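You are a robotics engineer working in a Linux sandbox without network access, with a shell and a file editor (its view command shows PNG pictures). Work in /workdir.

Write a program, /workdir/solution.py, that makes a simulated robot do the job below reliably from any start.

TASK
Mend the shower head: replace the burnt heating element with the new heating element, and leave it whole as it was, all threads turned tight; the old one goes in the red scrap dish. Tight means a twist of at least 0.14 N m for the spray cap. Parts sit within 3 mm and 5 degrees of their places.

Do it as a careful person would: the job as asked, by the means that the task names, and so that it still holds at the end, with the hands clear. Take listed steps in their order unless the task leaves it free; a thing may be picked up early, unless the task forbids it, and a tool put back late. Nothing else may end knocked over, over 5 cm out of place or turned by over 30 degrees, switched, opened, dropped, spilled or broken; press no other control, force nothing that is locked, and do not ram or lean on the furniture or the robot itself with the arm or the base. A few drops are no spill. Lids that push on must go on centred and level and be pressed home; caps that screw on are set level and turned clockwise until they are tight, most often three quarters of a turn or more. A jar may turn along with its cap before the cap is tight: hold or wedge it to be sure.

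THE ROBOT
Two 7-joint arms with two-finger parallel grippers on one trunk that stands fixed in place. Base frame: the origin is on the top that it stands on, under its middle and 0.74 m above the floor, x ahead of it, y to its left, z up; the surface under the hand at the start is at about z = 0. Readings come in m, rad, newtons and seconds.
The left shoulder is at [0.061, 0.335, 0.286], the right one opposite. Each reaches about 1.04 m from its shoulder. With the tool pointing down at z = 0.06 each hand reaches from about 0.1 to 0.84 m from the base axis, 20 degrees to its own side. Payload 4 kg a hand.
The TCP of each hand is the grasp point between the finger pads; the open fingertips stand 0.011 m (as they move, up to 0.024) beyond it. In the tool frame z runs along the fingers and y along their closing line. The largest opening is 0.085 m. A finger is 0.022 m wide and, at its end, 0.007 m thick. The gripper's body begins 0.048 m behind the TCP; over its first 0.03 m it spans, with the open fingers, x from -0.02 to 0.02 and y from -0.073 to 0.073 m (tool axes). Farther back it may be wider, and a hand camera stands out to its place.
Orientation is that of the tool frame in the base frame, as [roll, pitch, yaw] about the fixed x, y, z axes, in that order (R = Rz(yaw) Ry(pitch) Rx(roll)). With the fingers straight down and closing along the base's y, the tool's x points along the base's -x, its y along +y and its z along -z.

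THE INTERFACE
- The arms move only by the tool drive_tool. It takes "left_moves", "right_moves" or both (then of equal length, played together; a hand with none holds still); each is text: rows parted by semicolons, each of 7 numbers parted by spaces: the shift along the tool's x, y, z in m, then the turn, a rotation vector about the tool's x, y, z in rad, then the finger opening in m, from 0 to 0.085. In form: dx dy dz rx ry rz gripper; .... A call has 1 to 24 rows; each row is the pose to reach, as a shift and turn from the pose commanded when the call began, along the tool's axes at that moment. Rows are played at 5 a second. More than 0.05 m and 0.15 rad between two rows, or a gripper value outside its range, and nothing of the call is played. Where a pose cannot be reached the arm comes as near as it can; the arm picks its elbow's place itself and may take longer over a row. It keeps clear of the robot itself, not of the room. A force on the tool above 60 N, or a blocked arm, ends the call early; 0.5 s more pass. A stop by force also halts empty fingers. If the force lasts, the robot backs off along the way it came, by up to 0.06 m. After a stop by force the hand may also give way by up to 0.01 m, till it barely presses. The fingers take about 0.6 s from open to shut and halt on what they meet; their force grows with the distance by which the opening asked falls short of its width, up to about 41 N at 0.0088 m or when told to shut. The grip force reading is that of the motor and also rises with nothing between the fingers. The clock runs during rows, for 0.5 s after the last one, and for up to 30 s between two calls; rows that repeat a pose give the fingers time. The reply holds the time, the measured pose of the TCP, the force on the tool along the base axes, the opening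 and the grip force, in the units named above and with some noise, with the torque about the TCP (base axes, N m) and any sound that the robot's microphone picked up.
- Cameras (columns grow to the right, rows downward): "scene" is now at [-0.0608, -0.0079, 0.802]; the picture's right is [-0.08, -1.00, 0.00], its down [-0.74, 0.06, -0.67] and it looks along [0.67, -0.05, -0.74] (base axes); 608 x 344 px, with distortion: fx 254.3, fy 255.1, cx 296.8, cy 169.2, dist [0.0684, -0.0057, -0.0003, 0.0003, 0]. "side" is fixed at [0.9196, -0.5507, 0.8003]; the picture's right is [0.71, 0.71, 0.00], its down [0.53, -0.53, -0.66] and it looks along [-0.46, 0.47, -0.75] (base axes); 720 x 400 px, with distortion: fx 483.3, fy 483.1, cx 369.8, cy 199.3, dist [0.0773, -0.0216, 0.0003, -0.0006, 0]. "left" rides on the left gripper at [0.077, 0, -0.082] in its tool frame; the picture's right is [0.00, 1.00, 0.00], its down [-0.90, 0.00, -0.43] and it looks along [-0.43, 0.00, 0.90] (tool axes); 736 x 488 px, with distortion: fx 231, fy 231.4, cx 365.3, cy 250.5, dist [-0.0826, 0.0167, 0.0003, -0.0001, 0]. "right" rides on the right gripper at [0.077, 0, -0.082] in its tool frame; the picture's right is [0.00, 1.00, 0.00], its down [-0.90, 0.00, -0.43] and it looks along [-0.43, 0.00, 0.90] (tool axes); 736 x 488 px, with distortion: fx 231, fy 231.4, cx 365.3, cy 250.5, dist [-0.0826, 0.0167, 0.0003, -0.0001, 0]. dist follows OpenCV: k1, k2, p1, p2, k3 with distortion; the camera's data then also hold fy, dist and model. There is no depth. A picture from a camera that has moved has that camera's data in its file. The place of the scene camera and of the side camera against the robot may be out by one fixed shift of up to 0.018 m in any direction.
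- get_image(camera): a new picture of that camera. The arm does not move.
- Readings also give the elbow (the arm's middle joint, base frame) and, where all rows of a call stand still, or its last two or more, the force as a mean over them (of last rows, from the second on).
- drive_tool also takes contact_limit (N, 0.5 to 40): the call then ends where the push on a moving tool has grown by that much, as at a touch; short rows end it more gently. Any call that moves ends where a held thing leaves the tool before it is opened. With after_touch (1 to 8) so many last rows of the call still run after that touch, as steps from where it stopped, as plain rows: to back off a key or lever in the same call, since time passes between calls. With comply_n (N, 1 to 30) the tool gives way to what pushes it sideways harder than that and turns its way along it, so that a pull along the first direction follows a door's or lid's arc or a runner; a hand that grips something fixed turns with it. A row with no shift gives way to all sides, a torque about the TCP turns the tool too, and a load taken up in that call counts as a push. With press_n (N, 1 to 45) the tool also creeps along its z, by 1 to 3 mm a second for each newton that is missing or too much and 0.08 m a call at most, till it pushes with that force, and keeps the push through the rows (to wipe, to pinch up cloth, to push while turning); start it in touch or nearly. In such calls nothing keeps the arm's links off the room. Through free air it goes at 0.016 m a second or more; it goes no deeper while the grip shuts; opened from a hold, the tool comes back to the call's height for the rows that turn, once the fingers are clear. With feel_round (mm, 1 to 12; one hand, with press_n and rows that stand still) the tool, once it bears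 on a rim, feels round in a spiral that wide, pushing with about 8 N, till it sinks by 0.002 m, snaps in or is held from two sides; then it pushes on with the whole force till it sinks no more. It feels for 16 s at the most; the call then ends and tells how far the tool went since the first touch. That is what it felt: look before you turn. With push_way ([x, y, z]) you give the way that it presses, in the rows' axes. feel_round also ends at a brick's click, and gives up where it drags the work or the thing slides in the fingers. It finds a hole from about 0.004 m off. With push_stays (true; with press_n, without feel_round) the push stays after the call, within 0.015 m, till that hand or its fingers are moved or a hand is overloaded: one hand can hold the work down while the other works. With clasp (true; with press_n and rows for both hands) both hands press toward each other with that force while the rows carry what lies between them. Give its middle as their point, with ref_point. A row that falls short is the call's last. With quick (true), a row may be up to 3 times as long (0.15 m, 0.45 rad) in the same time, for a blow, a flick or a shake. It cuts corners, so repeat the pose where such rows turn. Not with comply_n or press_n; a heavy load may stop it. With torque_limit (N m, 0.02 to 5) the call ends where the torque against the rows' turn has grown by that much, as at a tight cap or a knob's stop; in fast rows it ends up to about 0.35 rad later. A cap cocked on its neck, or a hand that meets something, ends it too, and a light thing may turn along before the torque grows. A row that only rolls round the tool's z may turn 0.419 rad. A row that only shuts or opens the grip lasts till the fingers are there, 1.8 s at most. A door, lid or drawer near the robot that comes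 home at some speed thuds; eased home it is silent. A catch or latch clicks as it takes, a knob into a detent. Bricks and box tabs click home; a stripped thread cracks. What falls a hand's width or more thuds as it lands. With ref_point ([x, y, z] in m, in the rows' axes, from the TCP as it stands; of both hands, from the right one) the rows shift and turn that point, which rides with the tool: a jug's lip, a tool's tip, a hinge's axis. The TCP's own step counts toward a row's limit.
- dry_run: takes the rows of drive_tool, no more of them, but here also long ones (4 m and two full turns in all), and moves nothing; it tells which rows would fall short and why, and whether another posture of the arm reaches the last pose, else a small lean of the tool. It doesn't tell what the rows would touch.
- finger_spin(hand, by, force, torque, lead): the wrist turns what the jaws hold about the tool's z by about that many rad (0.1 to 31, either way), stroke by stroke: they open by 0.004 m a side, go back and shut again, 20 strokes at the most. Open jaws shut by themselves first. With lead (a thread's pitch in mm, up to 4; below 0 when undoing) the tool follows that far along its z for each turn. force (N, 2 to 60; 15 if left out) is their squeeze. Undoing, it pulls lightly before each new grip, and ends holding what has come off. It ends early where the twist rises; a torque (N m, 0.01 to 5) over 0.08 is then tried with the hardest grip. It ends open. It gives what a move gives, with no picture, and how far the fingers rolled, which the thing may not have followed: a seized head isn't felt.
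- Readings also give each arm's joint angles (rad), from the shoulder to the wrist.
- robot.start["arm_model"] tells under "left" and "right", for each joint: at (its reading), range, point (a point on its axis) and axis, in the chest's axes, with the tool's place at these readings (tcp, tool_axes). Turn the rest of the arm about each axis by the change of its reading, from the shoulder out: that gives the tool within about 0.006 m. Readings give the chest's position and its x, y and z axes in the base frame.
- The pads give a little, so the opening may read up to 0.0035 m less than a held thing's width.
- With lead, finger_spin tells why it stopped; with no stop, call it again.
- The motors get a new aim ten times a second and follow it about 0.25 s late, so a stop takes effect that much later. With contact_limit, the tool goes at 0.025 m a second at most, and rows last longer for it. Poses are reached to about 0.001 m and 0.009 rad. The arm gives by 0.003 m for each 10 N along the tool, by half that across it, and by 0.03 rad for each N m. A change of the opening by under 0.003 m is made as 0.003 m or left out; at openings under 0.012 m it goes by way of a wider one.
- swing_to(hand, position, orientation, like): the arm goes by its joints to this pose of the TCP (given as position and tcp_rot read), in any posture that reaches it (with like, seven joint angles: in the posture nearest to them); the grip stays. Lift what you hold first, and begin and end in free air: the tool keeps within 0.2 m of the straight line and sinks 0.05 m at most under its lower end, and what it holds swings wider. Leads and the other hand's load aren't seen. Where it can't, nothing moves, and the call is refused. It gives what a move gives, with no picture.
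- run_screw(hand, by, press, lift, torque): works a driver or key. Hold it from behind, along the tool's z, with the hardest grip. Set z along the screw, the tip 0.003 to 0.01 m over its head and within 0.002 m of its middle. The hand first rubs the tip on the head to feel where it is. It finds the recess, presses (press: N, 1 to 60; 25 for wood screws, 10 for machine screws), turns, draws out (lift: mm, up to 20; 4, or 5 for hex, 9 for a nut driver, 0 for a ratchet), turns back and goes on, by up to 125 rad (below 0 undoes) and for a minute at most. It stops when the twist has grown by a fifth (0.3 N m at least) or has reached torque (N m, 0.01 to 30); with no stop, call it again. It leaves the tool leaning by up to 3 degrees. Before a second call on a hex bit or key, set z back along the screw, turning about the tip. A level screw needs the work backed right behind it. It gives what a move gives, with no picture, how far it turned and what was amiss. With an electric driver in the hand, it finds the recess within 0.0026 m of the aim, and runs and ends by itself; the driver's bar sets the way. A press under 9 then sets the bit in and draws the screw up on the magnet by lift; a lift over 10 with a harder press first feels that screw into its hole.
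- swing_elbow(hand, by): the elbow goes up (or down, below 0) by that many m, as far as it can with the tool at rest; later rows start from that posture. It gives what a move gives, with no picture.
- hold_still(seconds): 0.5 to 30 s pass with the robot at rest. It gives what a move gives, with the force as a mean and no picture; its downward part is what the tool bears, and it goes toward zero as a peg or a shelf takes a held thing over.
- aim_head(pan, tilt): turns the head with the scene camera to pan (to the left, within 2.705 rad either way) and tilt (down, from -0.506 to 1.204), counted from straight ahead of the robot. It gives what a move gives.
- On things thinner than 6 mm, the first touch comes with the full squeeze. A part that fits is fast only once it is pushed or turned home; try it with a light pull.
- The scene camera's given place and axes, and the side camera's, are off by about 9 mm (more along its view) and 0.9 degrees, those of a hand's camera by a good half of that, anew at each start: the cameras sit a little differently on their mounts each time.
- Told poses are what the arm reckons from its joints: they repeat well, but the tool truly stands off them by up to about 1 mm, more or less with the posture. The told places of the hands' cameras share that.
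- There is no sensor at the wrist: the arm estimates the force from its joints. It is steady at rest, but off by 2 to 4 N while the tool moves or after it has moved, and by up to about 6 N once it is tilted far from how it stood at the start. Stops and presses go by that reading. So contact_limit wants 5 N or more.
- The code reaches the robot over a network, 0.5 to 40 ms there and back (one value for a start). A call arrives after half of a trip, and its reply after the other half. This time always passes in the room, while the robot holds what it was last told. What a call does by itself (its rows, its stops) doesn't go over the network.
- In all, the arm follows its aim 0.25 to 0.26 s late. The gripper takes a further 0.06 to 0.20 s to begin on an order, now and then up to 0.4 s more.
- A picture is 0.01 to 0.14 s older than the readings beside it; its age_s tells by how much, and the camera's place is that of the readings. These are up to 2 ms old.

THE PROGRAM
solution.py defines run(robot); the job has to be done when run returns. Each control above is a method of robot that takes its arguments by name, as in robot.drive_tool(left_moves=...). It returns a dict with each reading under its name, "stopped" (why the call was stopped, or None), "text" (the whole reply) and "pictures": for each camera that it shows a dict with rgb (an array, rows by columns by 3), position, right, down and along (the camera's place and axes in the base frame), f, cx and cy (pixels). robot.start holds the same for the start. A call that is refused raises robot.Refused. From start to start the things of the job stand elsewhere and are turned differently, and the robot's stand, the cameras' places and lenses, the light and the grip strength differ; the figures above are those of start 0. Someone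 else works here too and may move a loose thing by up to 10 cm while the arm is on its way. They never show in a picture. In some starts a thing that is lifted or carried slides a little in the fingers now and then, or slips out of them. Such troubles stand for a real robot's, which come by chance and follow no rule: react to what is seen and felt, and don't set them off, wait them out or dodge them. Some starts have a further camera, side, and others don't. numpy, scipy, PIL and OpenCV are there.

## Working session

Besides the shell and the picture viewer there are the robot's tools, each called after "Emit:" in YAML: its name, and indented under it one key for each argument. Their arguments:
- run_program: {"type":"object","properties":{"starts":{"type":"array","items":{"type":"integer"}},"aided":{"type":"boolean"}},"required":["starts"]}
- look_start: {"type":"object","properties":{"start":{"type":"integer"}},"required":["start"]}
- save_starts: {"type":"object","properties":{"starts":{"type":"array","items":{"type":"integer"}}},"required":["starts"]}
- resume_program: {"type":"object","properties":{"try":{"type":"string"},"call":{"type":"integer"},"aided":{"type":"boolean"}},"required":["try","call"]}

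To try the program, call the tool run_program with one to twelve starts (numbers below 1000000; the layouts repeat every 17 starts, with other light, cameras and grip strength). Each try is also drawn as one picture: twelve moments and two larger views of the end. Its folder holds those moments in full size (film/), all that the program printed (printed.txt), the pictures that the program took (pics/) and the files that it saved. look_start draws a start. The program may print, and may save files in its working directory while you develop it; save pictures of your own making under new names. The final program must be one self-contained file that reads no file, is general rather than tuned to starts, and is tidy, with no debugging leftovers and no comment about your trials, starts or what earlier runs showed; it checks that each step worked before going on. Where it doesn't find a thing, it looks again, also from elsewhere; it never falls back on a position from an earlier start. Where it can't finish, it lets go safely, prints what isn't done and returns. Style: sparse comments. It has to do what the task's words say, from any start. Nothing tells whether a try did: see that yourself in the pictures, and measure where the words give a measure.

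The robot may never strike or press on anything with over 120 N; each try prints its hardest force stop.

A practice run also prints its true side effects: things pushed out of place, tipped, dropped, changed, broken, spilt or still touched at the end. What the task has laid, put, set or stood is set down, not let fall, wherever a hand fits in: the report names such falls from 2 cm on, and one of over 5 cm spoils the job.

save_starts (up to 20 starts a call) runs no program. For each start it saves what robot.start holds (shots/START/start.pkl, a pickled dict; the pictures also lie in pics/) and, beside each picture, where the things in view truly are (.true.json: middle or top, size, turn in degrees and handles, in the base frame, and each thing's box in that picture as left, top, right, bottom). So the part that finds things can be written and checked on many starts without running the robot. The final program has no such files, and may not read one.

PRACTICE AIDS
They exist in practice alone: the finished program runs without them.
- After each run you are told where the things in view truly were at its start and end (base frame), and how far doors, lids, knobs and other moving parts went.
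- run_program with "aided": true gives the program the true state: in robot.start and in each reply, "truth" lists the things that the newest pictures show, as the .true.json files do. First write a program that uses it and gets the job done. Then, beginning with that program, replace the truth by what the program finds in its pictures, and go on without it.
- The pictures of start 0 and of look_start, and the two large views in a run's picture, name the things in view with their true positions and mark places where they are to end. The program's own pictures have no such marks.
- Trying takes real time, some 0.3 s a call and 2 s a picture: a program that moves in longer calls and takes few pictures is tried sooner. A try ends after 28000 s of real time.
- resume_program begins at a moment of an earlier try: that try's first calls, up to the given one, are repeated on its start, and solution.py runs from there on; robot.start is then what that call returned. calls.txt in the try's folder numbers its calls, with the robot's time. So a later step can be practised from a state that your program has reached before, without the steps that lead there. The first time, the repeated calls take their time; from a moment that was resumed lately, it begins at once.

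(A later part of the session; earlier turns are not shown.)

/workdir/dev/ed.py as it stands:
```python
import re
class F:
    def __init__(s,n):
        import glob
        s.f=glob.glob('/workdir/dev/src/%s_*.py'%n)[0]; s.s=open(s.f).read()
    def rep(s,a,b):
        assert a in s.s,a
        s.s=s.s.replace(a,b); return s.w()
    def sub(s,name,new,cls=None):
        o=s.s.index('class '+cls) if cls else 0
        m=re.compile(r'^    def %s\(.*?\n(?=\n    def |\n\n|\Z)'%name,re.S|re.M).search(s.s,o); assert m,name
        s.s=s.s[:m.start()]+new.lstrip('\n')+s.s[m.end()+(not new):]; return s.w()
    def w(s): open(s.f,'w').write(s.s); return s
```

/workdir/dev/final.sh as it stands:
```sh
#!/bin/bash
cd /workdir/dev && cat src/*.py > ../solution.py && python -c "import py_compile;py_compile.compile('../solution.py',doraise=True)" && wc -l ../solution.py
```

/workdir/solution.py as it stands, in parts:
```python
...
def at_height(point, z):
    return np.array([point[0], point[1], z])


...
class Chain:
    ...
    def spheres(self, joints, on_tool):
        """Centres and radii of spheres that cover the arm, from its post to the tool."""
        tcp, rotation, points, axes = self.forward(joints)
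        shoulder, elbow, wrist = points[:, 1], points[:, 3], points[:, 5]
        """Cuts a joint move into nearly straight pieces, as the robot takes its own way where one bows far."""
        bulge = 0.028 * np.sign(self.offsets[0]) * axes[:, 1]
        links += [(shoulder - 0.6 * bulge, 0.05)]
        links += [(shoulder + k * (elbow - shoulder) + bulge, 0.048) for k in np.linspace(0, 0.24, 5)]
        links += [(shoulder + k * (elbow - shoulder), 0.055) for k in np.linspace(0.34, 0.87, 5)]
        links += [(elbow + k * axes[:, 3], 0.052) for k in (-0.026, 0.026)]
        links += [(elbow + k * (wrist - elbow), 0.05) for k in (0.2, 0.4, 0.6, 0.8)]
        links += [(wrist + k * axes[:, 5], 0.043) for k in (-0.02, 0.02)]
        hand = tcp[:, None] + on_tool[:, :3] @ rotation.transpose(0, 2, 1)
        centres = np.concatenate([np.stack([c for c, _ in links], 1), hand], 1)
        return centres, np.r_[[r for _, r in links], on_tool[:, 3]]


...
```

Emit:
run_program:
  starts: [166,167,168,169,170,171,172,173,174,175,176,177]
  aided: false

```text
start 166: the program crashed; ended at 6 s after 4 calls; force stops 0; side effects: none; picture: runs/052_start166/film.png
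truly, at the start (base frame, m): shower body middle [0.497, 0.022, 0.033], turned -4.0 degrees; new heating element middle [0.751, 0.151, 0.026], turned 65.0 degrees; spray cap middle [0.52, 0.02, 0.084], turned -4.0 degrees; shower scrap top [0.363, -0.109, 0.004], turned 33.0 degrees; shower leaflet middle [0.313, 0.304, 0.133], turned 39.0 degrees; red scrap dish middle [0.363, -0.109, 0.013], turned 33.0 degrees
truly, at the end (base frame, m): shower body middle [0.497, 0.022, 0.033], turned -4.0 degrees; new heating element middle [0.751, 0.151, 0.026], turned 65.0 degrees; spray cap middle [0.52, 0.02, 0.084], turned -4.0 degrees; shower scrap top [0.363, -0.109, 0.004], turned 33.0 degrees
Traceback (most recent call last):
  File "solution.py", line 1746, in run
    if amiss := job.attempt(step):
                ~~~~~~~~~~~^^^^^^
  File "solution.py", line 1713, in attempt
    step()
    ~~~~^^
  File "solution.py", line 1184, in raise_hands
    arm.go(arm.rest_pose(azimuth(arm.position - arm.chain.shoulder)))
    ~~~~~~^^^^^^^^^^^^^^^^^^^^^^^^^^^^^^^^^^^^^^^^^^^^^^^^^^^^^^^^^^^
  File "solution.py", line 828, in go
    *stops, last = self.route(pose)
                   ~~~~~~~~~~^^^^^^
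  File "solution.py", line 790, in route
    gaps, known = self.clearance(ends), [] if self.held else self.passed[-30:]
                  ~~~~~~~~~~~~~~^^^^^^
  File "solution.py", line 714, in clearance
    centres, radii = self.spheres(joints, opening)
                     ~~~~~~~~~~~~^^^^^^^^^^^^^^^^^
  File "solution.py", line 710, in spheres
    return self.chain.spheres(np.atleast_2d(joints), on_tool)
           ~~~~~~~~~~~~~~~~~~^^^^^^^^^^^^^^^^^^^^^^^^^^^^^^^^
  File "solution.py", line 153, in spheres
    links += [(shoulder - 0.6 * bulge, 0.05)]
    ^^^^^
UnboundLocalError: cannot access local variable 'links' where it is not associated with a value

start 167: the program crashed; ended at 6 s after 4 calls; force stops 0; side effects: none; picture: runs/052_start167/film.png
truly, at the start (base frame, m): shower body middle [0.463, 0.042, 0.033], turned 75.0 degrees; new heating element middle [0.65, 0.172, 0.026], turned 50.0 degrees; spray cap middle [0.469, 0.063, 0.084], turned 75.0 degrees; shower scrap top [0.389, -0.146, 0.004], turned 41.0 degrees; shower leaflet middle [0.3, 0.291, 0.133], turned 40.0 degrees; red scrap dish middle [0.389, -0.146, 0.013], turned 41.0 degrees; small green tray middle [0.65, 0.172, 0.006], turned 50.0 degrees
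truly, at the end (base frame, m): shower body middle [0.463, 0.042, 0.033], turned 75.0 degrees; new heating element middle [0.65, 0.172, 0.026], turned 50.0 degrees; spray cap middle [0.469, 0.063, 0.084], turned 75.0 degrees; shower scrap top [0.389, -0.146, 0.004], turned 41.0 degrees
Traceback (most recent call last):
  File "solution.py", line 1746, in run
    if amiss := job.attempt(step):
                ~~~~~~~~~~~^^^^^^
  File "solution.py", line 1713, in attempt
    step()
    ~~~~^^
  File "solution.py", line 1184, in raise_hands
    arm.go(arm.rest_pose(azimuth(arm.position - arm.chain.shoulder)))
    ~~~~~~^^^^^^^^^^^^^^^^^^^^^^^^^^^^^^^^^^^^^^^^^^^^^^^^^^^^^^^^^^^
  File "solution.py", line 828, in go
    *stops, last = self.route(pose)
                   ~~~~~~~~~~^^^^^^
  File "solution.py", line 790, in route
    gaps, known = self.clearance(ends), [] if self.held else self.passed[-30:]
                  ~~~~~~~~~~~~~~^^^^^^
  File "solution.py", line 714, in clearance
    centres, radii = self.spheres(joints, opening)
                     ~~~~~~~~~~~~^^^^^^^^^^^^^^^^^
  File "solution.py", line 710, in spheres
    return self.chain.spheres(np.atleast_2d(joints), on_tool)
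           ~~~~~~~~~~~~~~~~~~^^^^^^^^^^^^^^^^^^^^^^^^^^^^^^^^
  File "solution.py", line 153, in spheres
    links += [(shoulder - 0.6 * bulge, 0.05)]
    ^^^^^
UnboundLocalError: cannot access local variable 'links' where it is not associated with a value

start 168: the program crashed; ended at 5 s after 4 calls; force stops 0; side effects: none; picture: runs/052_start168/film.png
truly, at the start (base frame, m): shower body middle [0.25, 0.281, 0.033], turned 103.0 degrees; new heating element middle [0.328, 0.535, 0.026], turned 69.0 degrees; spray cap middle [0.245, 0.303, 0.084], turned 103.0 degrees; shower scrap top [0.212, 0.086, 0.004], turned 83.0 degrees; red scrap dish middle [0.212, 0.086, 0.013], turned 83.0 degrees; small green tray middle [0.328, 0.535, 0.006], turned 69.0 degrees
truly, at the end (base frame, m): shower body middle [0.25, 0.281, 0.033], turned 103.0 degrees; new heating element middle [0.328, 0.535, 0.026], turned 69.0 degrees; spray cap middle [0.245, 0.303, 0.084], turned 103.0 degrees; shower scrap top [0.212, 0.086, 0.004], turned 83.0 degrees
Traceback (most recent call last):
  File "solution.py", line 1746, in run
    if amiss := job.attempt(step):
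                ~~~~~~~~~~~^^^^^^
  File "solution.py", line 1713, in attempt
    step()
    ~~~~^^
  File "solution.py", line 1184, in raise_hands
    arm.go(arm.rest_pose(azimuth(arm.position - arm.chain.shoulder)))
    ~~~~~~^^^^^^^^^^^^^^^^^^^^^^^^^^^^^^^^^^^^^^^^^^^^^^^^^^^^^^^^^^^
  File "solution.py", line 828, in go
    *stops, last = self.route(pose)
                   ~~~~~~~~~~^^^^^^
  File "solution.py", line 790, in route
    gaps, known = self.clearance(ends), [] if self.held else self.passed[-30:]
                  ~~~~~~~~~~~~~~^^^^^^
  File "solution.py", line 714, in clearance
    centres, radii = self.spheres(joints, opening)
                     ~~~~~~~~~~~~^^^^^^^^^^^^^^^^^
  File "solution.py", line 710, in spheres
    return self.chain.spheres(np.atleast_2d(joints), on_tool)
           ~~~~~~~~~~~~~~~~~~^^^^^^^^^^^^^^^^^^^^^^^^^^^^^^^^
  File "solution.py", line 153, in spheres
    links += [(shoulder - 0.6 * bulge, 0.05)]
    ^^^^^
UnboundLocalError: cannot access local variable 'links' where it is not associated with a value

start 169: the program crashed; ended at 5 s after 4 calls; force stops 0; side effects: none; picture: runs/052_start169/film.png
truly, at the start (base frame, m): shower body middle [0.426, -0.212, 0.033], turned 49.0 degrees; new heating element middle [0.662, -0.285, 0.026], turned -3.0 degrees; spray cap middle [0.441, -0.195, 0.084], turned 49.0 degrees; shower scrap top [0.22, -0.218, 0.004], turned -1.0 degrees; shower leaflet middle [0.468, 0.157, 0.133], turned 4.0 degrees
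truly, at the end (base frame, m): shower body middle [0.426, -0.212, 0.033], turned 49.0 degrees; new heating element middle [0.662, -0.285, 0.026], turned -3.0 degrees; spray cap middle [0.441, -0.195, 0.084], turned 49.0 degrees; shower scrap top [0.22, -0.218, 0.004], turned -1.0 degrees
Traceback (most recent call last):
  File "solution.py", line 1746, in run
    if amiss := job.attempt(step):
                ~~~~~~~~~~~^^^^^^
  File "solution.py", line 1713, in attempt
    step()
    ~~~~^^
  File "solution.py", line 1184, in raise_hands
    arm.go(arm.rest_pose(azimuth(arm.position - arm.chain.shoulder)))
    ~~~~~~^^^^^^^^^^^^^^^^^^^^^^^^^^^^^^^^^^^^^^^^^^^^^^^^^^^^^^^^^^^
  File "solution.py", line 828, in go
    *stops, last = self.route(pose)
                   ~~~~~~~~~~^^^^^^
  File "solution.py", line 790, in route
    gaps, known = self.clearance(ends), [] if self.held else self.passed[-30:]
                  ~~~~~~~~~~~~~~^^^^^^
  File "solution.py", line 714, in clearance
    centres, radii = self.spheres(joints, opening)
                     ~~~~~~~~~~~~^^^^^^^^^^^^^^^^^
  File "solution.py", line 710, in spheres
    return self.chain.spheres(np.atleast_2d(joints), on_tool)
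           ~~~~~~~~~~~~~~~~~~^^^^^^^^^^^^^^^^^^^^^^^^^^^^^^^^
  File "solution.py", line 153, in spheres
    links += [(shoulder - 0.6 * bulge, 0.05)]
    ^^^^^
UnboundLocalError: cannot access local variable 'links' where it is not associated with a value

start 170: the program crashed; ended at 5 s after 4 calls; force stops 0; side effects: none; picture: runs/052_start170/film.png
truly, at the start (base frame, m): shower body middle [0.615, -0.154, 0.033], turned 38.0 degrees; new heating element middle [0.841, -0.154, 0.026], turned 24.0 degrees; spray cap middle [0.633, -0.14, 0.084], turned 38.0 degrees; shower scrap top [0.431, -0.183, 0.004], turned 6.0 degrees; shower leaflet middle [0.665, 0.151, 0.133], turned -11.0 degrees; red scrap dish middle [0.431, -0.183, 0.013], turned 6.0 degrees
truly, at the end (base frame, m): shower body middle [0.615, -0.154, 0.033], turned 38.0 degrees; new heating element middle [0.841, -0.154, 0.026], turned 24.0 degrees; spray cap middle [0.633, -0.14, 0.084], turned 38.0 degrees; shower scrap top [0.431, -0.183, 0.004], turned 6.0 degrees
Traceback (most recent call last):
  File "solution.py", line 1746, in run
    if amiss := job.attempt(step):
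                ~~~~~~~~~~~^^^^^^
  File "solution.py", line 1713, in attempt
    step()
    ~~~~^^
  File "solution.py", line 1184, in raise_hands
    arm.go(arm.rest_pose(azimuth(arm.position - arm.chain.shoulder)))
    ~~~~~~^^^^^^^^^^^^^^^^^^^^^^^^^^^^^^^^^^^^^^^^^^^^^^^^^^^^^^^^^^^
  File "solution.py", line 828, in go
    *stops, last = self.route(pose)
                   ~~~~~~~~~~^^^^^^
  File "solution.py", line 790, in route
    gaps, known = self.clearance(ends), [] if self.held else self.passed[-30:]
                  ~~~~~~~~~~~~~~^^^^^^
  File "solution.py", line 714, in clearance
    centres, radii = self.spheres(joints, opening)
                     ~~~~~~~~~~~~^^^^^^^^^^^^^^^^^
  File "solution.py", line 710, in spheres
    return self.chain.spheres(np.atleast_2d(joints), on_tool)
           ~~~~~~~~~~~~~~~~~~^^^^^^^^^^^^^^^^^^^^^^^^^^^^^^^^
  File "solution.py", line 153, in spheres
    links += [(shoulder - 0.6 * bulge, 0.05)]
    ^^^^^
UnboundLocalError: cannot access local variable 'links' where it is not associated with a value

start 171: the program crashed; ended at 5 s after 4 calls; force stops 0; side effects: none; picture: runs/052_start171/film.png
truly, at the start (base frame, m): shower body middle [0.237, 0.089, 0.033], turned 75.0 degrees; new heating element middle [0.234, 0.324, 0.026], turned 68.0 degrees; spray cap middle [0.243, 0.111, 0.084], turned 75.0 degrees; shower scrap top [0.169, -0.114, 0.004], turned 90.0 degrees; red scrap dish middle [0.169, -0.114, 0.013], turned 90.0 degrees; small green tray middle [0.234, 0.324, 0.006], turned 68.0 degrees
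truly, at the end (base frame, m): shower body middle [0.237, 0.089, 0.033], turned 75.0 degrees; new heating element middle [0.234, 0.324, 0.026], turned 68.0 degrees; spray cap middle [0.243, 0.111, 0.084], turned 75.0 degrees; shower scrap top [0.169, -0.114, 0.004], turned 90.0 degrees
Traceback (most recent call last):
  File "solution.py", line 1746, in run
    if amiss := job.attempt(step):
                ~~~~~~~~~~~^^^^^^
  File "solution.py", line 1713, in attempt
    step()
    ~~~~^^
  File "solution.py", line 1184, in raise_hands
    arm.go(arm.rest_pose(azimuth(arm.position - arm.chain.shoulder)))
    ~~~~~~^^^^^^^^^^^^^^^^^^^^^^^^^^^^^^^^^^^^^^^^^^^^^^^^^^^^^^^^^^^
  File "solution.py", line 828, in go
    *stops, last = self.route(pose)
                   ~~~~~~~~~~^^^^^^
  File "solution.py", line 790, in route
    gaps, known = self.clearance(ends), [] if self.held else self.passed[-30:]
                  ~~~~~~~~~~~~~~^^^^^^
  File "solution.py", line 714, in clearance
    centres, radii = self.spheres(joints, opening)
                     ~~~~~~~~~~~~^^^^^^^^^^^^^^^^^
  File "solution.py", line 710, in spheres
    return self.chain.spheres(np.atleast_2d(joints), on_tool)
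           ~~~~~~~~~~~~~~~~~~^^^^^^^^^^^^^^^^^^^^^^^^^^^^^^^^
  File "solution.py", line 153, in spheres
    links += [(shoulder - 0.6 * bulge, 0.05)]
    ^^^^^
UnboundLocalError: cannot access local variable 'links' where it is not associated with a value

start 172: the program crashed; ended at 5 s after 4 calls; force stops 0; side effects: none; picture: runs/052_start172/film.png
truly, at the start (base frame, m): shower body middle [0.577, -0.024, 0.033], turned 31.0 degrees; new heating element middle [0.673, 0.204, 0.026], turned 10.0 degrees; spray cap middle [0.596, -0.012, 0.084], turned 31.0 degrees; shower scrap top [0.363, -0.089, 0.004], turned 55.0 degrees; shower leaflet middle [0.308, 0.275, 0.133], turned 32.0 degrees; small green tray middle [0.673, 0.204, 0.006], turned 10.0 degrees; red scrap dish middle [0.363, -0.089, 0.013], turned 55.0 degrees
truly, at the end (base frame, m): shower body middle [0.577, -0.024, 0.033], turned 31.0 degrees; new heating element middle [0.673, 0.204, 0.026], turned 10.0 degrees; spray cap middle [0.596, -0.012, 0.084], turned 31.0 degrees; shower scrap top [0.363, -0.089, 0.004], turned 55.0 degrees
Traceback (most recent call last):
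  File "solution.py", line 1746, in run
    if amiss := job.attempt(step):
                ~~~~~~~~~~~^^^^^^
  File "solution.py", line 1713, in attempt
    step()
    ~~~~^^
  File "solution.py", line 1184, in raise_hands
    arm.go(arm.rest_pose(azimuth(arm.position - arm.chain.shoulder)))
    ~~~~~~^^^^^^^^^^^^^^^^^^^^^^^^^^^^^^^^^^^^^^^^^^^^^^^^^^^^^^^^^^^
  File "solution.py", line 828, in go
    *stops, last = self.route(pose)
                   ~~~~~~~~~~^^^^^^
  File "solution.py", line 790, in route
    gaps, known = self.clearance(ends), [] if self.held else self.passed[-30:]
                  ~~~~~~~~~~~~~~^^^^^^
  File "solution.py", line 714, in clearance
    centres, radii = self.spheres(joints, opening)
                     ~~~~~~~~~~~~^^^^^^^^^^^^^^^^^
  File "solution.py", line 710, in spheres
    return self.chain.spheres(np.atleast_2d(joints), on_tool)
           ~~~~~~~~~~~~~~~~~~^^^^^^^^^^^^^^^^^^^^^^^^^^^^^^^^
  File "solution.py", line 153, in spheres
    links += [(shoulder - 0.6 * bulge, 0.05)]
    ^^^^^
UnboundLocalError: cannot access local variable 'links' where it is not associated with a value

start 173: the program crashed; ended at 5 s after 4 calls; force stops 0; side effects: none; picture: runs/052_start173/film.png
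truly, at the start (base frame, m): shower body middle [0.534, -0.041, 0.033], turned 24.0 degrees; new heating element middle [0.663, 0.177, 0.026], turned 49.0 degrees; spray cap middle [0.555, -0.032, 0.084], turned 24.0 degrees; shower scrap top [0.375, -0.134, 0.004], turned 45.0 degrees; shower leaflet middle [0.319, 0.283, 0.133], turned 39.0 degrees; red scrap dish middle [0.375, -0.134, 0.013], turned 45.0 degrees; small green tray middle [0.663, 0.177, 0.006], turned 49.0 degrees
truly, at the end (base frame, m): shower body middle [0.534, -0.041, 0.033], turned 24.0 degrees; new heating element middle [0.663, 0.177, 0.026], turned 49.0 degrees; spray cap middle [0.555, -0.032, 0.084], turned 24.0 degrees; shower scrap top [0.375, -0.134, 0.004], turned 45.0 degrees
Traceback (most recent call last):
  File "solution.py", line 1746, in run
    if amiss := job.attempt(step):
                ~~~~~~~~~~~^^^^^^
  File "solution.py", line 1713, in attempt
    step()
    ~~~~^^
  File "solution.py", line 1184, in raise_hands
    arm.go(arm.rest_pose(azimuth(arm.position - arm.chain.shoulder)))
    ~~~~~~^^^^^^^^^^^^^^^^^^^^^^^^^^^^^^^^^^^^^^^^^^^^^^^^^^^^^^^^^^^
  File "solution.py", line 828, in go
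    *stops, last = self.route(pose)
                   ~~~~~~~~~~^^^^^^
  File "solution.py", line 790, in route
    gaps, known = self.clearance(ends), [] if self.held else self.passed[-30:]
                  ~~~~~~~~~~~~~~^^^^^^
  File "solution.py", line 714, in clearance
    centres, radii = self.spheres(joints, opening)
                     ~~~~~~~~~~~~^^^^^^^^^^^^^^^^^
  File "solution.py", line 710, in spheres
    return self.chain.spheres(np.atleast_2d(joints), on_tool)
           ~~~~~~~~~~~~~~~~~~^^^^^^^^^^^^^^^^^^^^^^^^^^^^^^^^
  File "solution.py", line 153, in spheres
    links += [(shoulder - 0.6 * bulge, 0.05)]
    ^^^^^
UnboundLocalError: cannot access local variable 'links' where it is not associated with a value

start 174: the program crashed; ended at 5 s after 4 calls; force stops 0; side effects: none; picture: runs/052_start174/film.png
truly, at the start (base frame, m): shower body middle [0.611, -0.252, 0.033], turned -39.0 degrees; new heating element middle [0.872, -0.235, 0.026], turned 29.0 degrees; spray cap middle [0.629, -0.266, 0.084], turned -39.0 degrees; shower scrap top [0.428, -0.21, 0.004], turned 8.0 degrees; shower leaflet middle [0.672, 0.142, 0.133], turned -8.0 degrees; red scrap dish middle [0.428, -0.21, 0.013], turned 8.0 degrees
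truly, at the end (base frame, m): shower body middle [0.611, -0.252, 0.033], turned -39.0 degrees; new heating element middle [0.872, -0.235, 0.026], turned 29.0 degrees; spray cap middle [0.629, -0.266, 0.084], turned -39.0 degrees; shower scrap top [0.428, -0.21, 0.004], turned 8.0 degrees
Traceback (most recent call last):
  File "solution.py", line 1746, in run
    if amiss := job.attempt(step):
                ~~~~~~~~~~~^^^^^^
  File "solution.py", line 1713, in attempt
    step()
    ~~~~^^
  File "solution.py", line 1184, in raise_hands
    arm.go(arm.rest_pose(azimuth(arm.position - arm.chain.shoulder)))
    ~~~~~~^^^^^^^^^^^^^^^^^^^^^^^^^^^^^^^^^^^^^^^^^^^^^^^^^^^^^^^^^^^
  File "solution.py", line 828, in go
    *stops, last = self.route(pose)
                   ~~~~~~~~~~^^^^^^
  File "solution.py", line 790, in route
    gaps, known = self.clearance(ends), [] if self.held else self.passed[-30:]
                  ~~~~~~~~~~~~~~^^^^^^
  File "solution.py", line 714, in clearance
    centres, radii = self.spheres(joints, opening)
                     ~~~~~~~~~~~~^^^^^^^^^^^^^^^^^
  File "solution.py", line 710, in spheres
    return self.chain.spheres(np.atleast_2d(joints), on_tool)
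           ~~~~~~~~~~~~~~~~~~^^^^^^^^^^^^^^^^^^^^^^^^^^^^^^^^
  File "solution.py", line 153, in spheres
    links += [(shoulder - 0.6 * bulge, 0.05)]
    ^^^^^
UnboundLocalError: cannot access local variable 'links' where it is not associated with a value

start 175: the program crashed; ended at 5 s after 4 calls; force stops 0; side effects: none; picture: runs/052_start175/film.png
truly, at the start (base frame, m): shower body middle [0.539, -0.006, 0.033], turned 37.0 degrees; new heating element middle [0.694, 0.209, 0.026], turned 47.0 degrees; spray cap middle [0.557, 0.008, 0.084], turned 37.0 degrees; shower scrap top [0.354, -0.084, 0.004], turned 54.0 degrees; shower leaflet middle [0.328, 0.284, 0.133], turned 46.0 degrees; red scrap dish middle [0.354, -0.084, 0.013], turned 54.0 degrees; small green tray middle [0.694, 0.209, 0.006], turned 47.0 degrees
truly, at the end (base frame, m): shower body middle [0.539, -0.006, 0.033], turned 37.0 degrees; new heating element middle [0.694, 0.209, 0.026], turned 47.0 degrees; spray cap middle [0.557, 0.008, 0.084], turned 37.0 degrees; shower scrap top [0.354, -0.084, 0.004], turned 54.0 degrees
Traceback (most recent call last):
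  File "solution.py", line 1746, in run
    if amiss := job.attempt(step):
                ~~~~~~~~~~~^^^^^^
  File "solution.py", line 1713, in attempt
    step()
    ~~~~^^
  File "solution.py", line 1184, in raise_hands
    arm.go(arm.rest_pose(azimuth(arm.position - arm.chain.shoulder)))
    ~~~~~~^^^^^^^^^^^^^^^^^^^^^^^^^^^^^^^^^^^^^^^^^^^^^^^^^^^^^^^^^^^
  File "solution.py", line 828, in go
    *stops, last = self.route(pose)
                   ~~~~~~~~~~^^^^^^
  File "solution.py", line 790, in route
    gaps, known = self.clearance(ends), [] if self.held else self.passed[-30:]
                  ~~~~~~~~~~~~~~^^^^^^
  File "solution.py", line 714, in clearance
    centres, radii = self.spheres(joints, opening)
                     ~~~~~~~~~~~~^^^^^^^^^^^^^^^^^
  File "solution.py", line 710, in spheres
    return self.chain.spheres(np.atleast_2d(joints), on_tool)
           ~~~~~~~~~~~~~~~~~~^^^^^^^^^^^^^^^^^^^^^^^^^^^^^^^^
  File "solution.py", line 153, in spheres
    links += [(shoulder - 0.6 * bulge, 0.05)]
    ^^^^^
UnboundLocalError: cannot access local variable 'links' where it is not associated with a value

start 176: the program crashed; ended at 5 s after 4 calls; force stops 0; side effects: none; picture: runs/052_start176/film.png
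truly, at the start (base frame, m): shower body middle [0.639, -0.152, 0.033], turned -9.0 degrees; new heating element middle [0.88, -0.184, 0.026], turned 11.0 degrees; spray cap middle [0.661, -0.156, 0.084], turned -9.0 degrees; shower scrap top [0.446, -0.186, 0.004], turned -6.0 degrees; red scrap dish middle [0.446, -0.186, 0.013], turned -6.0 degrees; shower leaflet middle [0.682, 0.169, 0.133], turned 8.0 degrees
truly, at the end (base frame, m): shower body middle [0.639, -0.152, 0.033], turned -9.0 degrees; new heating element middle [0.88, -0.184, 0.026], turned 11.0 degrees; spray cap middle [0.661, -0.156, 0.084], turned -9.0 degrees; shower scrap top [0.446, -0.186, 0.004], turned -6.0 degrees
Traceback (most recent call last):
  File "solution.py", line 1746, in run
    if amiss := job.attempt(step):
                ~~~~~~~~~~~^^^^^^
  File "solution.py", line 1713, in attempt
    step()
    ~~~~^^
  File "solution.py", line 1184, in raise_hands
    arm.go(arm.rest_pose(azimuth(arm.position - arm.chain.shoulder)))
    ~~~~~~^^^^^^^^^^^^^^^^^^^^^^^^^^^^^^^^^^^^^^^^^^^^^^^^^^^^^^^^^^^
  File "solution.py", line 828, in go
    *stops, last = self.route(pose)
                   ~~~~~~~~~~^^^^^^
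  File "solution.py", line 790, in route
    gaps, known = self.clearance(ends), [] if self.held else self.passed[-30:]
                  ~~~~~~~~~~~~~~^^^^^^
  File "solution.py", line 714, in clearance
    centres, radii = self.spheres(joints, opening)
                     ~~~~~~~~~~~~^^^^^^^^^^^^^^^^^
  File "solution.py", line 710, in spheres
    return self.chain.spheres(np.atleast_2d(joints), on_tool)
           ~~~~~~~~~~~~~~~~~~^^^^^^^^^^^^^^^^^^^^^^^^^^^^^^^^
  File "solution.py", line 153, in spheres
    links += [(shoulder - 0.6 * bulge, 0.05)]
    ^^^^^
UnboundLocalError: cannot access local variable 'links' where it is not associated with a value

start 177: the program crashed; ended at 5 s after 4 calls; force stops 0; side effects: none; picture: runs/052_start177/film.png
truly, at the start (base frame, m): shower body middle [0.325, 0.27, 0.033], turned 123.0 degrees; new heating element middle [0.203, 0.498, 0.026], turned 64.0 degrees; spray cap middle [0.312, 0.289, 0.084], turned 123.0 degrees; shower scrap top [0.207, 0.074, 0.004], turned 93.0 degrees; red scrap dish middle [0.207, 0.074, 0.013], turned 93.0 degrees; small green tray middle [0.203, 0.498, 0.006], turned 64.0 degrees; yellow t-shirt middle [0.138, 0.75, 0.022], its own corners (two of the hem, then the upper outer ends) [[0.189, 0.773, 0.003], [0.134, 0.744, 0.002], [0.106, 0.812, 0.001], [0.182, 0.635, 0.002]], the middle of its top edge [0.093, 0.715, 0.002], 22% lying open
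truly, at the end (base frame, m): shower body middle [0.325, 0.27, 0.033], turned 123.0 degrees; new heating element middle [0.203, 0.498, 0.026], turned 64.0 degrees; spray cap middle [0.312, 0.289, 0.084], turned 123.0 degrees; shower scrap top [0.207, 0.074, 0.004], turned 93.0 degrees
Traceback (most recent call last):
  File "solution.py", line 1746, in run
    if amiss := job.attempt(step):
                ~~~~~~~~~~~^^^^^^
  File "solution.py", line 1713, in attempt
    step()
    ~~~~^^
  File "solution.py", line 1184, in raise_hands
    arm.go(arm.rest_pose(azimuth(arm.position - arm.chain.shoulder)))
    ~~~~~~^^^^^^^^^^^^^^^^^^^^^^^^^^^^^^^^^^^^^^^^^^^^^^^^^^^^^^^^^^^
  File "solution.py", line 828, in go
    *stops, last = self.route(pose)
                   ~~~~~~~~~~^^^^^^
  File "solution.py", line 790, in route
    gaps, known = self.clearance(ends), [] if self.held else self.passed[-30:]
                  ~~~~~~~~~~~~~~^^^^^^
  File "solution.py", line 714, in clearance
    centres, radii = self.spheres(joints, opening)
                     ~~~~~~~~~~~~^^^^^^^^^^^^^^^^^
  File "solution.py", line 710, in spheres
    return self.chain.spheres(np.atleast_2d(joints), on_tool)
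           ~~~~~~~~~~~~~~~~~~^^^^^^^^^^^^^^^^^^^^^^^^^^^^^^^^
  File "solution.py", line 153, in spheres
    links += [(shoulder - 0.6 * bulge, 0.05)]
    ^^^^^
UnboundLocalError: cannot access local variable 'links' where it is not associated with a value
```

```bash
cd /workdir/dev && for f in b_chain c_view cz_match d_space e_arm; do diff src_051/$f.py src/$f.py | grep '^[<>]' | sed 's/^\(.\) */\1 /' | cut -c1-75; done
```

```text
< links = [(np.broadcast_to(at_height(self.shoulder, z), tcp.shape), 0.05) 
> """Cuts a joint move into nearly straight pieces, as the robot takes its 
< (0.011, (half, half + 0.007), tip), (0.0135, (half, half + 0.013), tip - 
< (0.019, (half + 0.002, half + 0.028), tip - 0.046), (0.02, (0, 0.04 + 0.5
> (0.011, (half, half + 0.007), tip),
> (0.0135, (half, half + 0.013), tip - 0.014),
> (0.0135, (half, half + 0.016), tip - 0.036),
> (0.019, (half + 0.002, half + 0.028), tip - 0.046),
> (0.02, (0, 0.04 + 0.5 * half), -0.075))]
< self.told = np.array(picture['position']), turn(turn_vector(np.column_sta
> axes = np.column_stack([picture[name] for name in ('right', 'down', 'alon
> self.told = np.array(picture['position']), turn(turn_vector(axes))
< return np.r_[([columns, rows] + (before - after) / (before + after - 2 * 
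> offsets = (before - after) / (before + after - 2 * depth[rows, columns] -
> return np.r_[([columns, rows] + offsets).T, [[0, 0]]]
< return ndimage.map_coordinates(np.asarray(image, np.float32), [pixels[...
> return lookup(np.asarray(image, np.float32), pixels) * inside
< return grid, ndimage.gaussian_filter(score, 2) * np.interp(norm(grid - ne
> nearness = np.interp(norm(grid - near, axis=2), [0, within], [1, 0.4], ri
> return grid, ndimage.gaussian_filter(score, 2) * nearness
> 
> 
> def lookup(image, pixels):
> return ndimage.map_coordinates(image, [pixels[..., 1], pixels[..., 0]], o
< return Solid(position + self.points @ rotation.T, self.channel if shown e
> channel = self.channel if shown else None
> return Solid(position + self.points @ rotation.T, channel, self.contrast,
< profile = ndimage.map_coordinates(getattr(view, solid.channel), [pixels[.
> profile = lookup(getattr(view, solid.channel), pixels)
< _, most, _, (y, x) = cv2.minMaxLoc(cv2.filter2D(np.histogram2d(*1000 * fl
> counts = np.histogram2d(*1000 * flat.T, np.arange(-180.5, 181))[0]
> _, most, _, (y, x) = cv2.minMaxLoc(cv2.filter2D(counts, -1, pattern))
< likely = (misses < 0.0008).sum() > 0.7 * (misses < 0.004).sum() and (view
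> facing = (view.position - face.position) @ face.rotation[:, 2] > 0.06
> likely = facing and (misses < 0.0008).sum() > 0.7 * (misses < 0.004).sum(
< self.field = self.CELL * (ndimage.distance_transform_edt(~self.taken) - n
> outside, inside = (ndimage.distance_transform_edt(mask) for mask in (~sel
> self.field = self.CELL * (outside - inside)
< gap = np.minimum(gap, np.hypot(aside.clip(0), above.clip(0)) + np.maximum
> within = np.maximum(aside, above).clip(None, 0)
> gap = np.minimum(gap, np.hypot(aside.clip(0), above.clip(0)) + within)
< return View(picture, [np.concatenate(v) for v in zip(*spheres)]).mount(mo
> view = View(picture, [np.concatenate(values) for values in zip(*spheres)]
> return view.mount(mount).hide(solids, 1 if mount.any() else 12)
> def reach(self, point):
> return norm((point - self.chain.shoulder)[..., :2], axis=-1)
> 
< return (cdist(centres[:, group].reshape(-1, 3), others) - bulk).min(1, in
> gaps = (cdist(centres[:, group].reshape(-1, 3), others) - bulk).min(1, in
> return gaps.reshape(len(centres), -1) - radii[group]
< apart(slice(UPPER_ARM, None), np.r_[others[:HAND], self.rig.mast[0]], np.
> apart(slice(UPPER_ARM, None), others[:HAND], bulk[:HAND]),
> apart(slice(UPPER_ARM, None), *self.rig.mast),
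< poses = [Pose(p.position, p.rotation, p.cost + 0.3 * abs(s), s) for p in 
> poses = [Pose(pose.position, pose.rotation, pose.cost + 0.3 * abs(swivel)
> for pose, swivel in product(poses, self.SWIVELS) if pose.swivel in (None,
< batch = Pose(*map(np.array, zip(*[(p.position, p.rotation, p.cost, p.swiv
> columns = zip(*[(pose.position, pose.rotation, pose.cost, pose.swivel) fo
> batch = Pose(*map(np.array, columns)).raised(*shift)
< strain = 2 * (0.3 - slack).clip(0) + 1200 * (0.04 - gaps).clip(0) ** 2 + 
> strain = 2 * (0.3 - slack).clip(0) + 1200 * (0.04 - gaps).clip(0) ** 2
> strain += 0.03 * abs(joints - self.joints).max(1)
< stops = self.chain.inverse(position + spread * shift, twist @ rotation, b
> swivel = between[:, 2] * self.chain.signs[2] + normal(0, 0.3 * wild, coun
> stops = self.chain.inverse(position + spread * shift, twist @ rotation, s
< nodes = np.vstack([ends, *known, grow_trees(ends, samples, advance), self
> branches = grow_trees(ends, samples, advance)
> nodes = np.vstack([ends, *known, branches, self.stopovers(ends)[:20 if tr
< path = shortest_path(cdist(tcp, tcp) + 0.06 * cdist(nodes, nodes) + 0.03,
> lengths = cdist(tcp, tcp) + 0.06 * cdist(nodes, nodes) + 0.03
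> path = shortest_path(lengths, lambda a, b: (advance(nodes[a], nodes[b]) =
< position, rotation = (pose.position, pose.rotation) if pose else (v[0] fo
> aim = pose or Pose(*(values[0] for values in self.chain.forward(joints[No
< reply = self.order('swing_to', hand=self.side, position=position.tolist()
< orientation=Rotation.from_matrix(rotation).as_euler('xyz').tolist())
> reply = self.order('swing_to', hand=self.side, position=aim.position.toli
> orientation=Rotation.from_matrix(aim.rotation).as_euler('xyz').tolist())
```

```bash
cd /workdir/dev && python - <<'E'
from ed import *
F('b').rep('''        """Cuts a joint move into nearly straight pieces, as the robot takes its own way where one bows far."""
''','''        post = [at_height(self.shoulder, z) for z in (0.03, 0.08, 0.13, 0.18, 0.23)]
        links = [(np.broadcast_to(centre, tcp.shape), 0.05) for centre in post]
''')
E
./final.sh
cat > smoke.py <<'E'
import pickle,runpy,sys,numpy as np
S,L=pickle.load(open(f'/workdir/runs/{sys.argv[1]}/log.pkl','rb'))
def nums(a):
    out=[]
    for k in sorted(a):
        v=a[k]
        if isinstance(v,str):
            if 'moves' in k: out+=[float(x) for x in v.replace(';',' ').split()]
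        else: out+=list(np.ravel(v))
    return np.array(out,float)
class Robot:
    class Refused(Exception): pass
    start=S;k=0
    def __getattr__(s,n):
        def f(**a):
            e=L[Robot.k];Robot.k+=1
            x,y=nums(a),nums(e['args'])
            if n!=e['control'] or x.shape!=y.shape or (len(x) and abs(x-y).max()>1e-4):
                print('DIVERGES at',Robot.k,n,e['control'],e['who']);raise SystemExit
            return {k:v for k,v in e.items() if k!='truth'}
        return f
runpy.run_path('/workdir/solution.py')['run'](Robot());print('same',Robot.k,len(L))
E
(python smoke.py 050_start163 & python smoke.py 050_start160; wait) 2>&1 | tail -8
```

```text
1751 ../solution.py
The new element is in, the shower head is shut tight and the burnt element is in the dish.
same 415 415
The new element is in, the shower head is shut tight and the burnt element is in the dish.
same 368 368
```

Emit:
run_program:
  starts: [178,179,180,181,182,183,184,185,186,187,188,189]
  aided: false

```text
start 178: the program ran to its end; ended at 658 s after 417 calls; force stops 0; side effects: none; picture: runs/053_start178/film.png
truly, at the start (base frame, m): shower body middle [0.616, -0.266, 0.033], turned -40.0 degrees; new heating element middle [0.829, -0.216, 0.026], turned 9.0 degrees; spray cap middle [0.634, -0.281, 0.084], turned -40.0 degrees; shower scrap top [0.426, -0.194, 0.004], turned 4.0 degrees; shower leaflet middle [0.654, 0.193, 0.133], turned 18.0 degrees; red scrap dish middle [0.426, -0.194, 0.013], turned 4.0 degrees
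truly, at the end (base frame, m): shower body middle [0.617, -0.267, 0.033], turned -40.0 degrees; new heating element middle [0.635, -0.281, 0.058], turned -40.0 degrees; spray cap middle [0.635, -0.281, 0.084], turned -40.0 degrees; burnt heating element middle [0.428, -0.192, 0.026], turned 45.0 degrees; shower scrap top [0.426, -0.194, 0.004], turned 4.0 degrees
truly, parts that move: kitchen light switch slides from 0 (shut) to 4 (open) mm: -0 at the start, -0 to -0 on the way, -0 at the end
The new element is in, the shower head is shut tight and the burnt element is in the dish.

start 179: the program ran to its end; ended at 684 s after 444 calls; force stops 0; side effects: none; picture: runs/053_start179/film.png
truly, at the start (base frame, m): shower body middle [0.663, -0.21, 0.033], turned 1.0 degrees; new heating element middle [0.879, -0.189, 0.026], turned -7.0 degrees; spray cap middle [0.685, -0.21, 0.084], turned 1.0 degrees; shower scrap top [0.427, -0.2, 0.004], turned 3.0 degrees; shower leaflet middle [0.661, 0.126, 0.133], turned -10.0 degrees; red scrap dish middle [0.427, -0.2, 0.013], turned 3.0 degrees
truly, at the end (base frame, m): shower body middle [0.662, -0.209, 0.033], turned 0.0 degrees; new heating element middle [0.685, -0.209, 0.058], turned 0.0 degrees; spray cap middle [0.685, -0.209, 0.084], turned -1.0 degrees; burnt heating element middle [0.429, -0.2, 0.026], turned 22.0 degrees; shower scrap top [0.427, -0.2, 0.004], turned 3.0 degrees
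truly, parts that move: kitchen light switch slides from 0 (shut) to 4 (open) mm: -0 at the start, -0 to -0 on the way, -0 at the end
The new element is in, the shower head is shut tight and the burnt element is in the dish.

start 180: the program ran to its end; ended at 654 s after 427 calls; force stops 0; side effects: none; picture: runs/053_start180/film.png
truly, at the start (base frame, m): shower body middle [0.318, -0.266, 0.033], turned -31.0 degrees; new heating element middle [0.558, -0.183, 0.026], turned -34.0 degrees; spray cap middle [0.338, -0.278, 0.084], turned -31.0 degrees; shower scrap top [0.124, -0.164, 0.004], turned 18.0 degrees; shower leaflet middle [0.356, 0.159, 0.133], turned 16.0 degrees; small green tray middle [0.558, -0.183, 0.006], turned -34.0 degrees
truly, at the end (base frame, m): shower body middle [0.323, -0.266, 0.033], turned -31.0 degrees; new heating element middle [0.343, -0.278, 0.058], turned -31.0 degrees; spray cap middle [0.343, -0.278, 0.084], turned -36.0 degrees; burnt heating element middle [0.125, -0.162, 0.026], turned 67.0 degrees; shower scrap top [0.124, -0.164, 0.004], turned 18.0 degrees; guava middle [0.511, 0.736, 0.395], turned -90.0 degrees
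truly, parts that move: kitchen light switch slides from 0 (shut) to 4 (open) mm: -0 at the start, -0 to -0 on the way, -0 at the end
The new element is in, the shower head is shut tight and the burnt element is in the dish.

start 181: the program ran to its end; ended at 697 s after 461 calls; force stops 0; side effects: none; picture: runs/053_start181/film.png
truly, at the start (base frame, m): shower body middle [0.636, -0.151, 0.033], turned -29.0 degrees; new heating element middle [0.855, -0.295, 0.026], turned 15.0 degrees; spray cap middle [0.656, -0.162, 0.084], turned -29.0 degrees; shower scrap top [0.442, -0.223, 0.004], turned -21.0 degrees; red scrap dish middle [0.442, -0.223, 0.013], turned -21.0 degrees; shower leaflet middle [0.669, 0.138, 0.133], turned -17.0 degrees
truly, at the end (base frame, m): shower body middle [0.635, -0.151, 0.033], turned -29.0 degrees; new heating element middle [0.655, -0.162, 0.058], turned -29.0 degrees; spray cap middle [0.655, -0.162, 0.084], turned -30.0 degrees; burnt heating element middle [0.443, -0.223, 0.026], turned -22.0 degrees; shower scrap top [0.442, -0.223, 0.004], turned -21.0 degrees
truly, parts that move: kitchen light switch slides from 0 (shut) to 4 (open) mm: -0 at the start, -0 to -0 on the way, -0 at the end
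The new element is in, the shower head is shut tight and the burnt element is in the dish.

start 182: the program ran to its end; ended at 670 s after 433 calls; force stops 0; side effects: none; picture: runs/053_start182/film.png
truly, at the start (base frame, m): shower body middle [0.616, -0.154, 0.033], turned 5.0 degrees; new heating element middle [0.816, -0.163, 0.026], turned -4.0 degrees; spray cap middle [0.639, -0.153, 0.084], turned 5.0 degrees; shower scrap top [0.422, -0.22, 0.004], turned -1.0 degrees; shower leaflet middle [0.695, 0.164, 0.133], turned -2.0 degrees; red scrap dish middle [0.422, -0.22, 0.013], turned -1.0 degrees
truly, at the end (base frame, m): shower body middle [0.617, -0.155, 0.033], turned 5.0 degrees; new heating element middle [0.64, -0.153, 0.058], turned 5.0 degrees; spray cap middle [0.64, -0.153, 0.084], turned 2.0 degrees; burnt heating element middle [0.423, -0.22, 0.026], turned 0.0 degrees; shower scrap top [0.422, -0.22, 0.004], turned -1.0 degrees
truly, parts that move: kitchen light switch slides from 0 (shut) to 4 (open) mm: -0 at the start, -0 to -0 on the way, -0 at the end
The new element is in, the shower head is shut tight and the burnt element is in the dish.

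start 183: the program ran to its end; ended at 654 s after 443 calls; force stops 0; side effects: none; picture: runs/053_start183/film.png
truly, at the start (base frame, m): shower body middle [0.497, 0.022, 0.033], turned -4.0 degrees; new heating element middle [0.751, 0.151, 0.026], turned 65.0 degrees; spray cap middle [0.52, 0.02, 0.084], turned -4.0 degrees; shower scrap top [0.363, -0.109, 0.004], turned 33.0 degrees; shower leaflet middle [0.313, 0.304, 0.133], turned 39.0 degrees; red scrap dish middle [0.363, -0.109, 0.013], turned 33.0 degrees; small green tray middle [0.751, 0.151, 0.006], turned 65.0 degrees
truly, at the end (base frame, m): shower body middle [0.497, 0.021, 0.033], turned -4.0 degrees; new heating element middle [0.52, 0.019, 0.058], turned -4.0 degrees; spray cap middle [0.52, 0.019, 0.084], turned -11.0 degrees; burnt heating element middle [0.365, -0.109, 0.026], turned 0.0 degrees; shower scrap top [0.363, -0.109, 0.004], turned 33.0 degrees
truly, parts that move: syrup box flap turns from 0 (shut) to 150 (open) degrees: 4 at the start, 4 to 4 on the way, 4 at the end
The new element is in, the shower head is shut tight and the burnt element is in the dish.

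start 184: the program ran to its end; ended at 565 s after 379 calls; force stops 0; side effects: none; picture: runs/053_start184/film.png
truly, at the start (base frame, m): shower body middle [0.463, 0.042, 0.033], turned 75.0 degrees; new heating element middle [0.65, 0.172, 0.026], turned 50.0 degrees; spray cap middle [0.469, 0.063, 0.084], turned 75.0 degrees; shower scrap top [0.389, -0.146, 0.004], turned 41.0 degrees; shower leaflet middle [0.3, 0.291, 0.133], turned 40.0 degrees; small green tray middle [0.65, 0.172, 0.006], turned 50.0 degrees; red scrap dish middle [0.389, -0.146, 0.013], turned 41.0 degrees; yellow t-shirt middle [0.77, 0.433, 0.022], its own corners (two of the hem, then the upper outer ends) [[0.822, 0.414, 0.003], [0.763, 0.431, 0.002], [0.79, 0.5, 0.001], [0.719, 0.32, 0.002]], the middle of its top edge [0.713, 0.44, 0.002], 22% lying open
truly, at the end (base frame, m): shower body middle [0.464, 0.048, 0.033], turned 85.0 degrees; new heating element middle [0.466, 0.071, 0.058], turned 85.0 degrees; spray cap middle [0.466, 0.071, 0.084], turned 82.0 degrees; burnt heating element middle [0.39, -0.145, 0.026], turned 67.0 degrees; shower scrap top [0.389, -0.146, 0.004], turned 41.0 degrees
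truly, parts that move: syrup box flap turns from 0 (shut) to 150 (open) degrees: 4 at the start, 4 to 4 on the way, 4 at the end; kitchen light switch slides from 0 (shut) to 4 (open) mm: -0 at the start, -0 to -0 on the way, -0 at the end
The new element is in, the shower head is shut tight and the burnt element is in the dish.

start 185: the program ran to its end; ended at 785 s after 505 calls; force stops 0; side effects: none; picture: runs/053_start185/film.png
truly, at the start (base frame, m): shower body middle [0.25, 0.281, 0.033], turned 103.0 degrees; new heating element middle [0.328, 0.535, 0.026], turned 69.0 degrees; spray cap middle [0.245, 0.303, 0.084], turned 103.0 degrees; shower scrap top [0.212, 0.086, 0.004], turned 83.0 degrees; small green tray middle [0.328, 0.535, 0.006], turned 69.0 degrees; red scrap dish middle [0.212, 0.086, 0.013], turned 83.0 degrees
truly, at the end (base frame, m): shower body middle [0.25, 0.28, 0.033], turned 103.0 degrees; new heating element middle [0.245, 0.303, 0.058], turned 103.0 degrees; spray cap middle [0.245, 0.303, 0.084], turned 99.0 degrees; burnt heating element middle [0.213, 0.087, 0.026], turned 90.0 degrees; shower scrap top [0.212, 0.086, 0.004], turned 83.0 degrees
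Trouble: the shower head slipped out.
The new element is in, the shower head is shut tight and the burnt element is in the dish.

start 186: the program ran to its end; ended at 618 s after 408 calls; force stops 0; side effects: none; picture: runs/053_start186/film.png
truly, at the start (base frame, m): shower body middle [0.426, -0.212, 0.033], turned 49.0 degrees; new heating element middle [0.662, -0.285, 0.026], turned -3.0 degrees; spray cap middle [0.441, -0.195, 0.084], turned 49.0 degrees; shower scrap top [0.22, -0.218, 0.004], turned -1.0 degrees; shower leaflet middle [0.468, 0.157, 0.133], turned 4.0 degrees
truly, at the end (base frame, m): shower body middle [0.431, -0.209, 0.033], turned 48.0 degrees; new heating element middle [0.446, -0.192, 0.058], turned 48.0 degrees; spray cap middle [0.446, -0.192, 0.084], turned 47.0 degrees; burnt heating element middle [0.22, -0.219, 0.026], turned 68.0 degrees; shower scrap top [0.22, -0.218, 0.004], turned -1.0 degrees
truly, parts that move: kitchen light switch slides from 0 (shut) to 4 (open) mm: -0 at the start, -0 to -0 on the way, -0 at the end
The new element is in, the shower head is shut tight and the burnt element is in the dish.

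start 187: the program ran to its end; ended at 640 s after 426 calls; force stops 0; side effects: none; picture: runs/053_start187/film.png
truly, at the start (base frame, m): shower body middle [0.615, -0.154, 0.033], turned 38.0 degrees; new heating element middle [0.841, -0.154, 0.026], turned 24.0 degrees; spray cap middle [0.633, -0.14, 0.084], turned 38.0 degrees; shower scrap top [0.431, -0.183, 0.004], turned 6.0 degrees; shower leaflet middle [0.665, 0.151, 0.133], turned -11.0 degrees; red scrap dish middle [0.431, -0.183, 0.013], turned 6.0 degrees
truly, at the end (base frame, m): shower body middle [0.615, -0.154, 0.033], turned 38.0 degrees; new heating element middle [0.633, -0.14, 0.058], turned 38.0 degrees; spray cap middle [0.633, -0.14, 0.084], turned 35.0 degrees; burnt heating element middle [0.431, -0.186, 0.026], turned 90.0 degrees; shower scrap top [0.431, -0.183, 0.004], turned 6.0 degrees
truly, parts that move: kitchen light switch slides from 0 (shut) to 4 (open) mm: -0 at the start, -0 to -0 on the way, -0 at the end
The new element is in, the shower head is shut tight and the burnt element is in the dish.

start 188: the program ran to its end; ended at 561 s after 364 calls; force stops 0; side effects: none; picture: runs/053_start188/film.png
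truly, at the start (base frame, m): shower body middle [0.237, 0.089, 0.033], turned 75.0 degrees; new heating element middle [0.234, 0.324, 0.026], turned 68.0 degrees; spray cap middle [0.243, 0.111, 0.084], turned 75.0 degrees; shower scrap top [0.169, -0.114, 0.004], turned 90.0 degrees; small green tray middle [0.234, 0.324, 0.006], turned 68.0 degrees; red scrap dish middle [0.169, -0.114, 0.013], turned 90.0 degrees
truly, at the end (base frame, m): shower body middle [0.233, 0.089, 0.033], turned 66.0 degrees; new heating element middle [0.242, 0.11, 0.058], turned 66.0 degrees; spray cap middle [0.242, 0.11, 0.084], turned 63.0 degrees; burnt heating element middle [0.17, -0.112, 0.026], turned 68.0 degrees; shower scrap top [0.169, -0.114, 0.004], turned 90.0 degrees
The new element is in, the shower head is shut tight and the burnt element is in the dish.

start 189: the program ran to its end; ended at 787 s after 478 calls; force stops 0; side effects: none; picture: runs/053_start189/film.png
truly, at the start (base frame, m): shower body middle [0.577, -0.024, 0.033], turned 31.0 degrees; new heating element middle [0.673, 0.204, 0.026], turned 10.0 degrees; spray cap middle [0.596, -0.012, 0.084], turned 31.0 degrees; shower scrap top [0.363, -0.089, 0.004], turned 55.0 degrees; shower leaflet middle [0.308, 0.275, 0.133], turned 32.0 degrees; red scrap dish middle [0.363, -0.089, 0.013], turned 55.0 degrees; small green tray middle [0.673, 0.204, 0.006], turned 10.0 degrees
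truly, at the end (base frame, m): shower body middle [0.575, -0.024, 0.033], turned 30.0 degrees; new heating element middle [0.595, -0.013, 0.058], turned 30.0 degrees; spray cap middle [0.595, -0.013, 0.084], turned 27.0 degrees; burnt heating element middle [0.366, -0.088, 0.026], turned 45.0 degrees; shower scrap top [0.363, -0.089, 0.004], turned 55.0 degrees
truly, parts that move: syrup box flap turns from 0 (shut) to 150 (open) degrees: 4 at the start, 4 to 4 on the way, 4 at the end
Trouble: the shower head slipped out.
The new element is in, the shower head is shut tight and the burnt element is in the dish.
```

```bash
cd /workdir/dev && rm -rf src_053 && cp -r src src_053 && cp ../solution.py solution_053.py; ls ../runs/053_start189 ../runs/053_start189/film | tr '\n' ' '; python -c "
from PIL import Image;import glob
print(Image.open('/workdir/runs/053_start189/film.png').size,[Image.open(f).size for f in sorted(glob.glob('/workdir/runs/053_start189/film/*'))][::5])"; grep -n -i -E "left the|thud|slip" ../runs/053_start189/calls.txt | head -5; sed -n 5,6p ../runs/053_start189/calls.txt | cut -c1-200
```

```text
../runs/053_start189: calls.txt film film.png pics printed.txt solution.py  ../runs/053_start189/film: 00_0s.png 01_33s.png 02_58s.png 03_86s.png 04_133s.png 05_176s.png 06_252s.png 07_317s.png 08_440s.png 09_543s.png 10_707s.png 11_787s.png (1280, 1000) [(640, 400), (640, 400), (640, 400)]
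5 14.3 s swing_to
6 16.1 s swing_to
```

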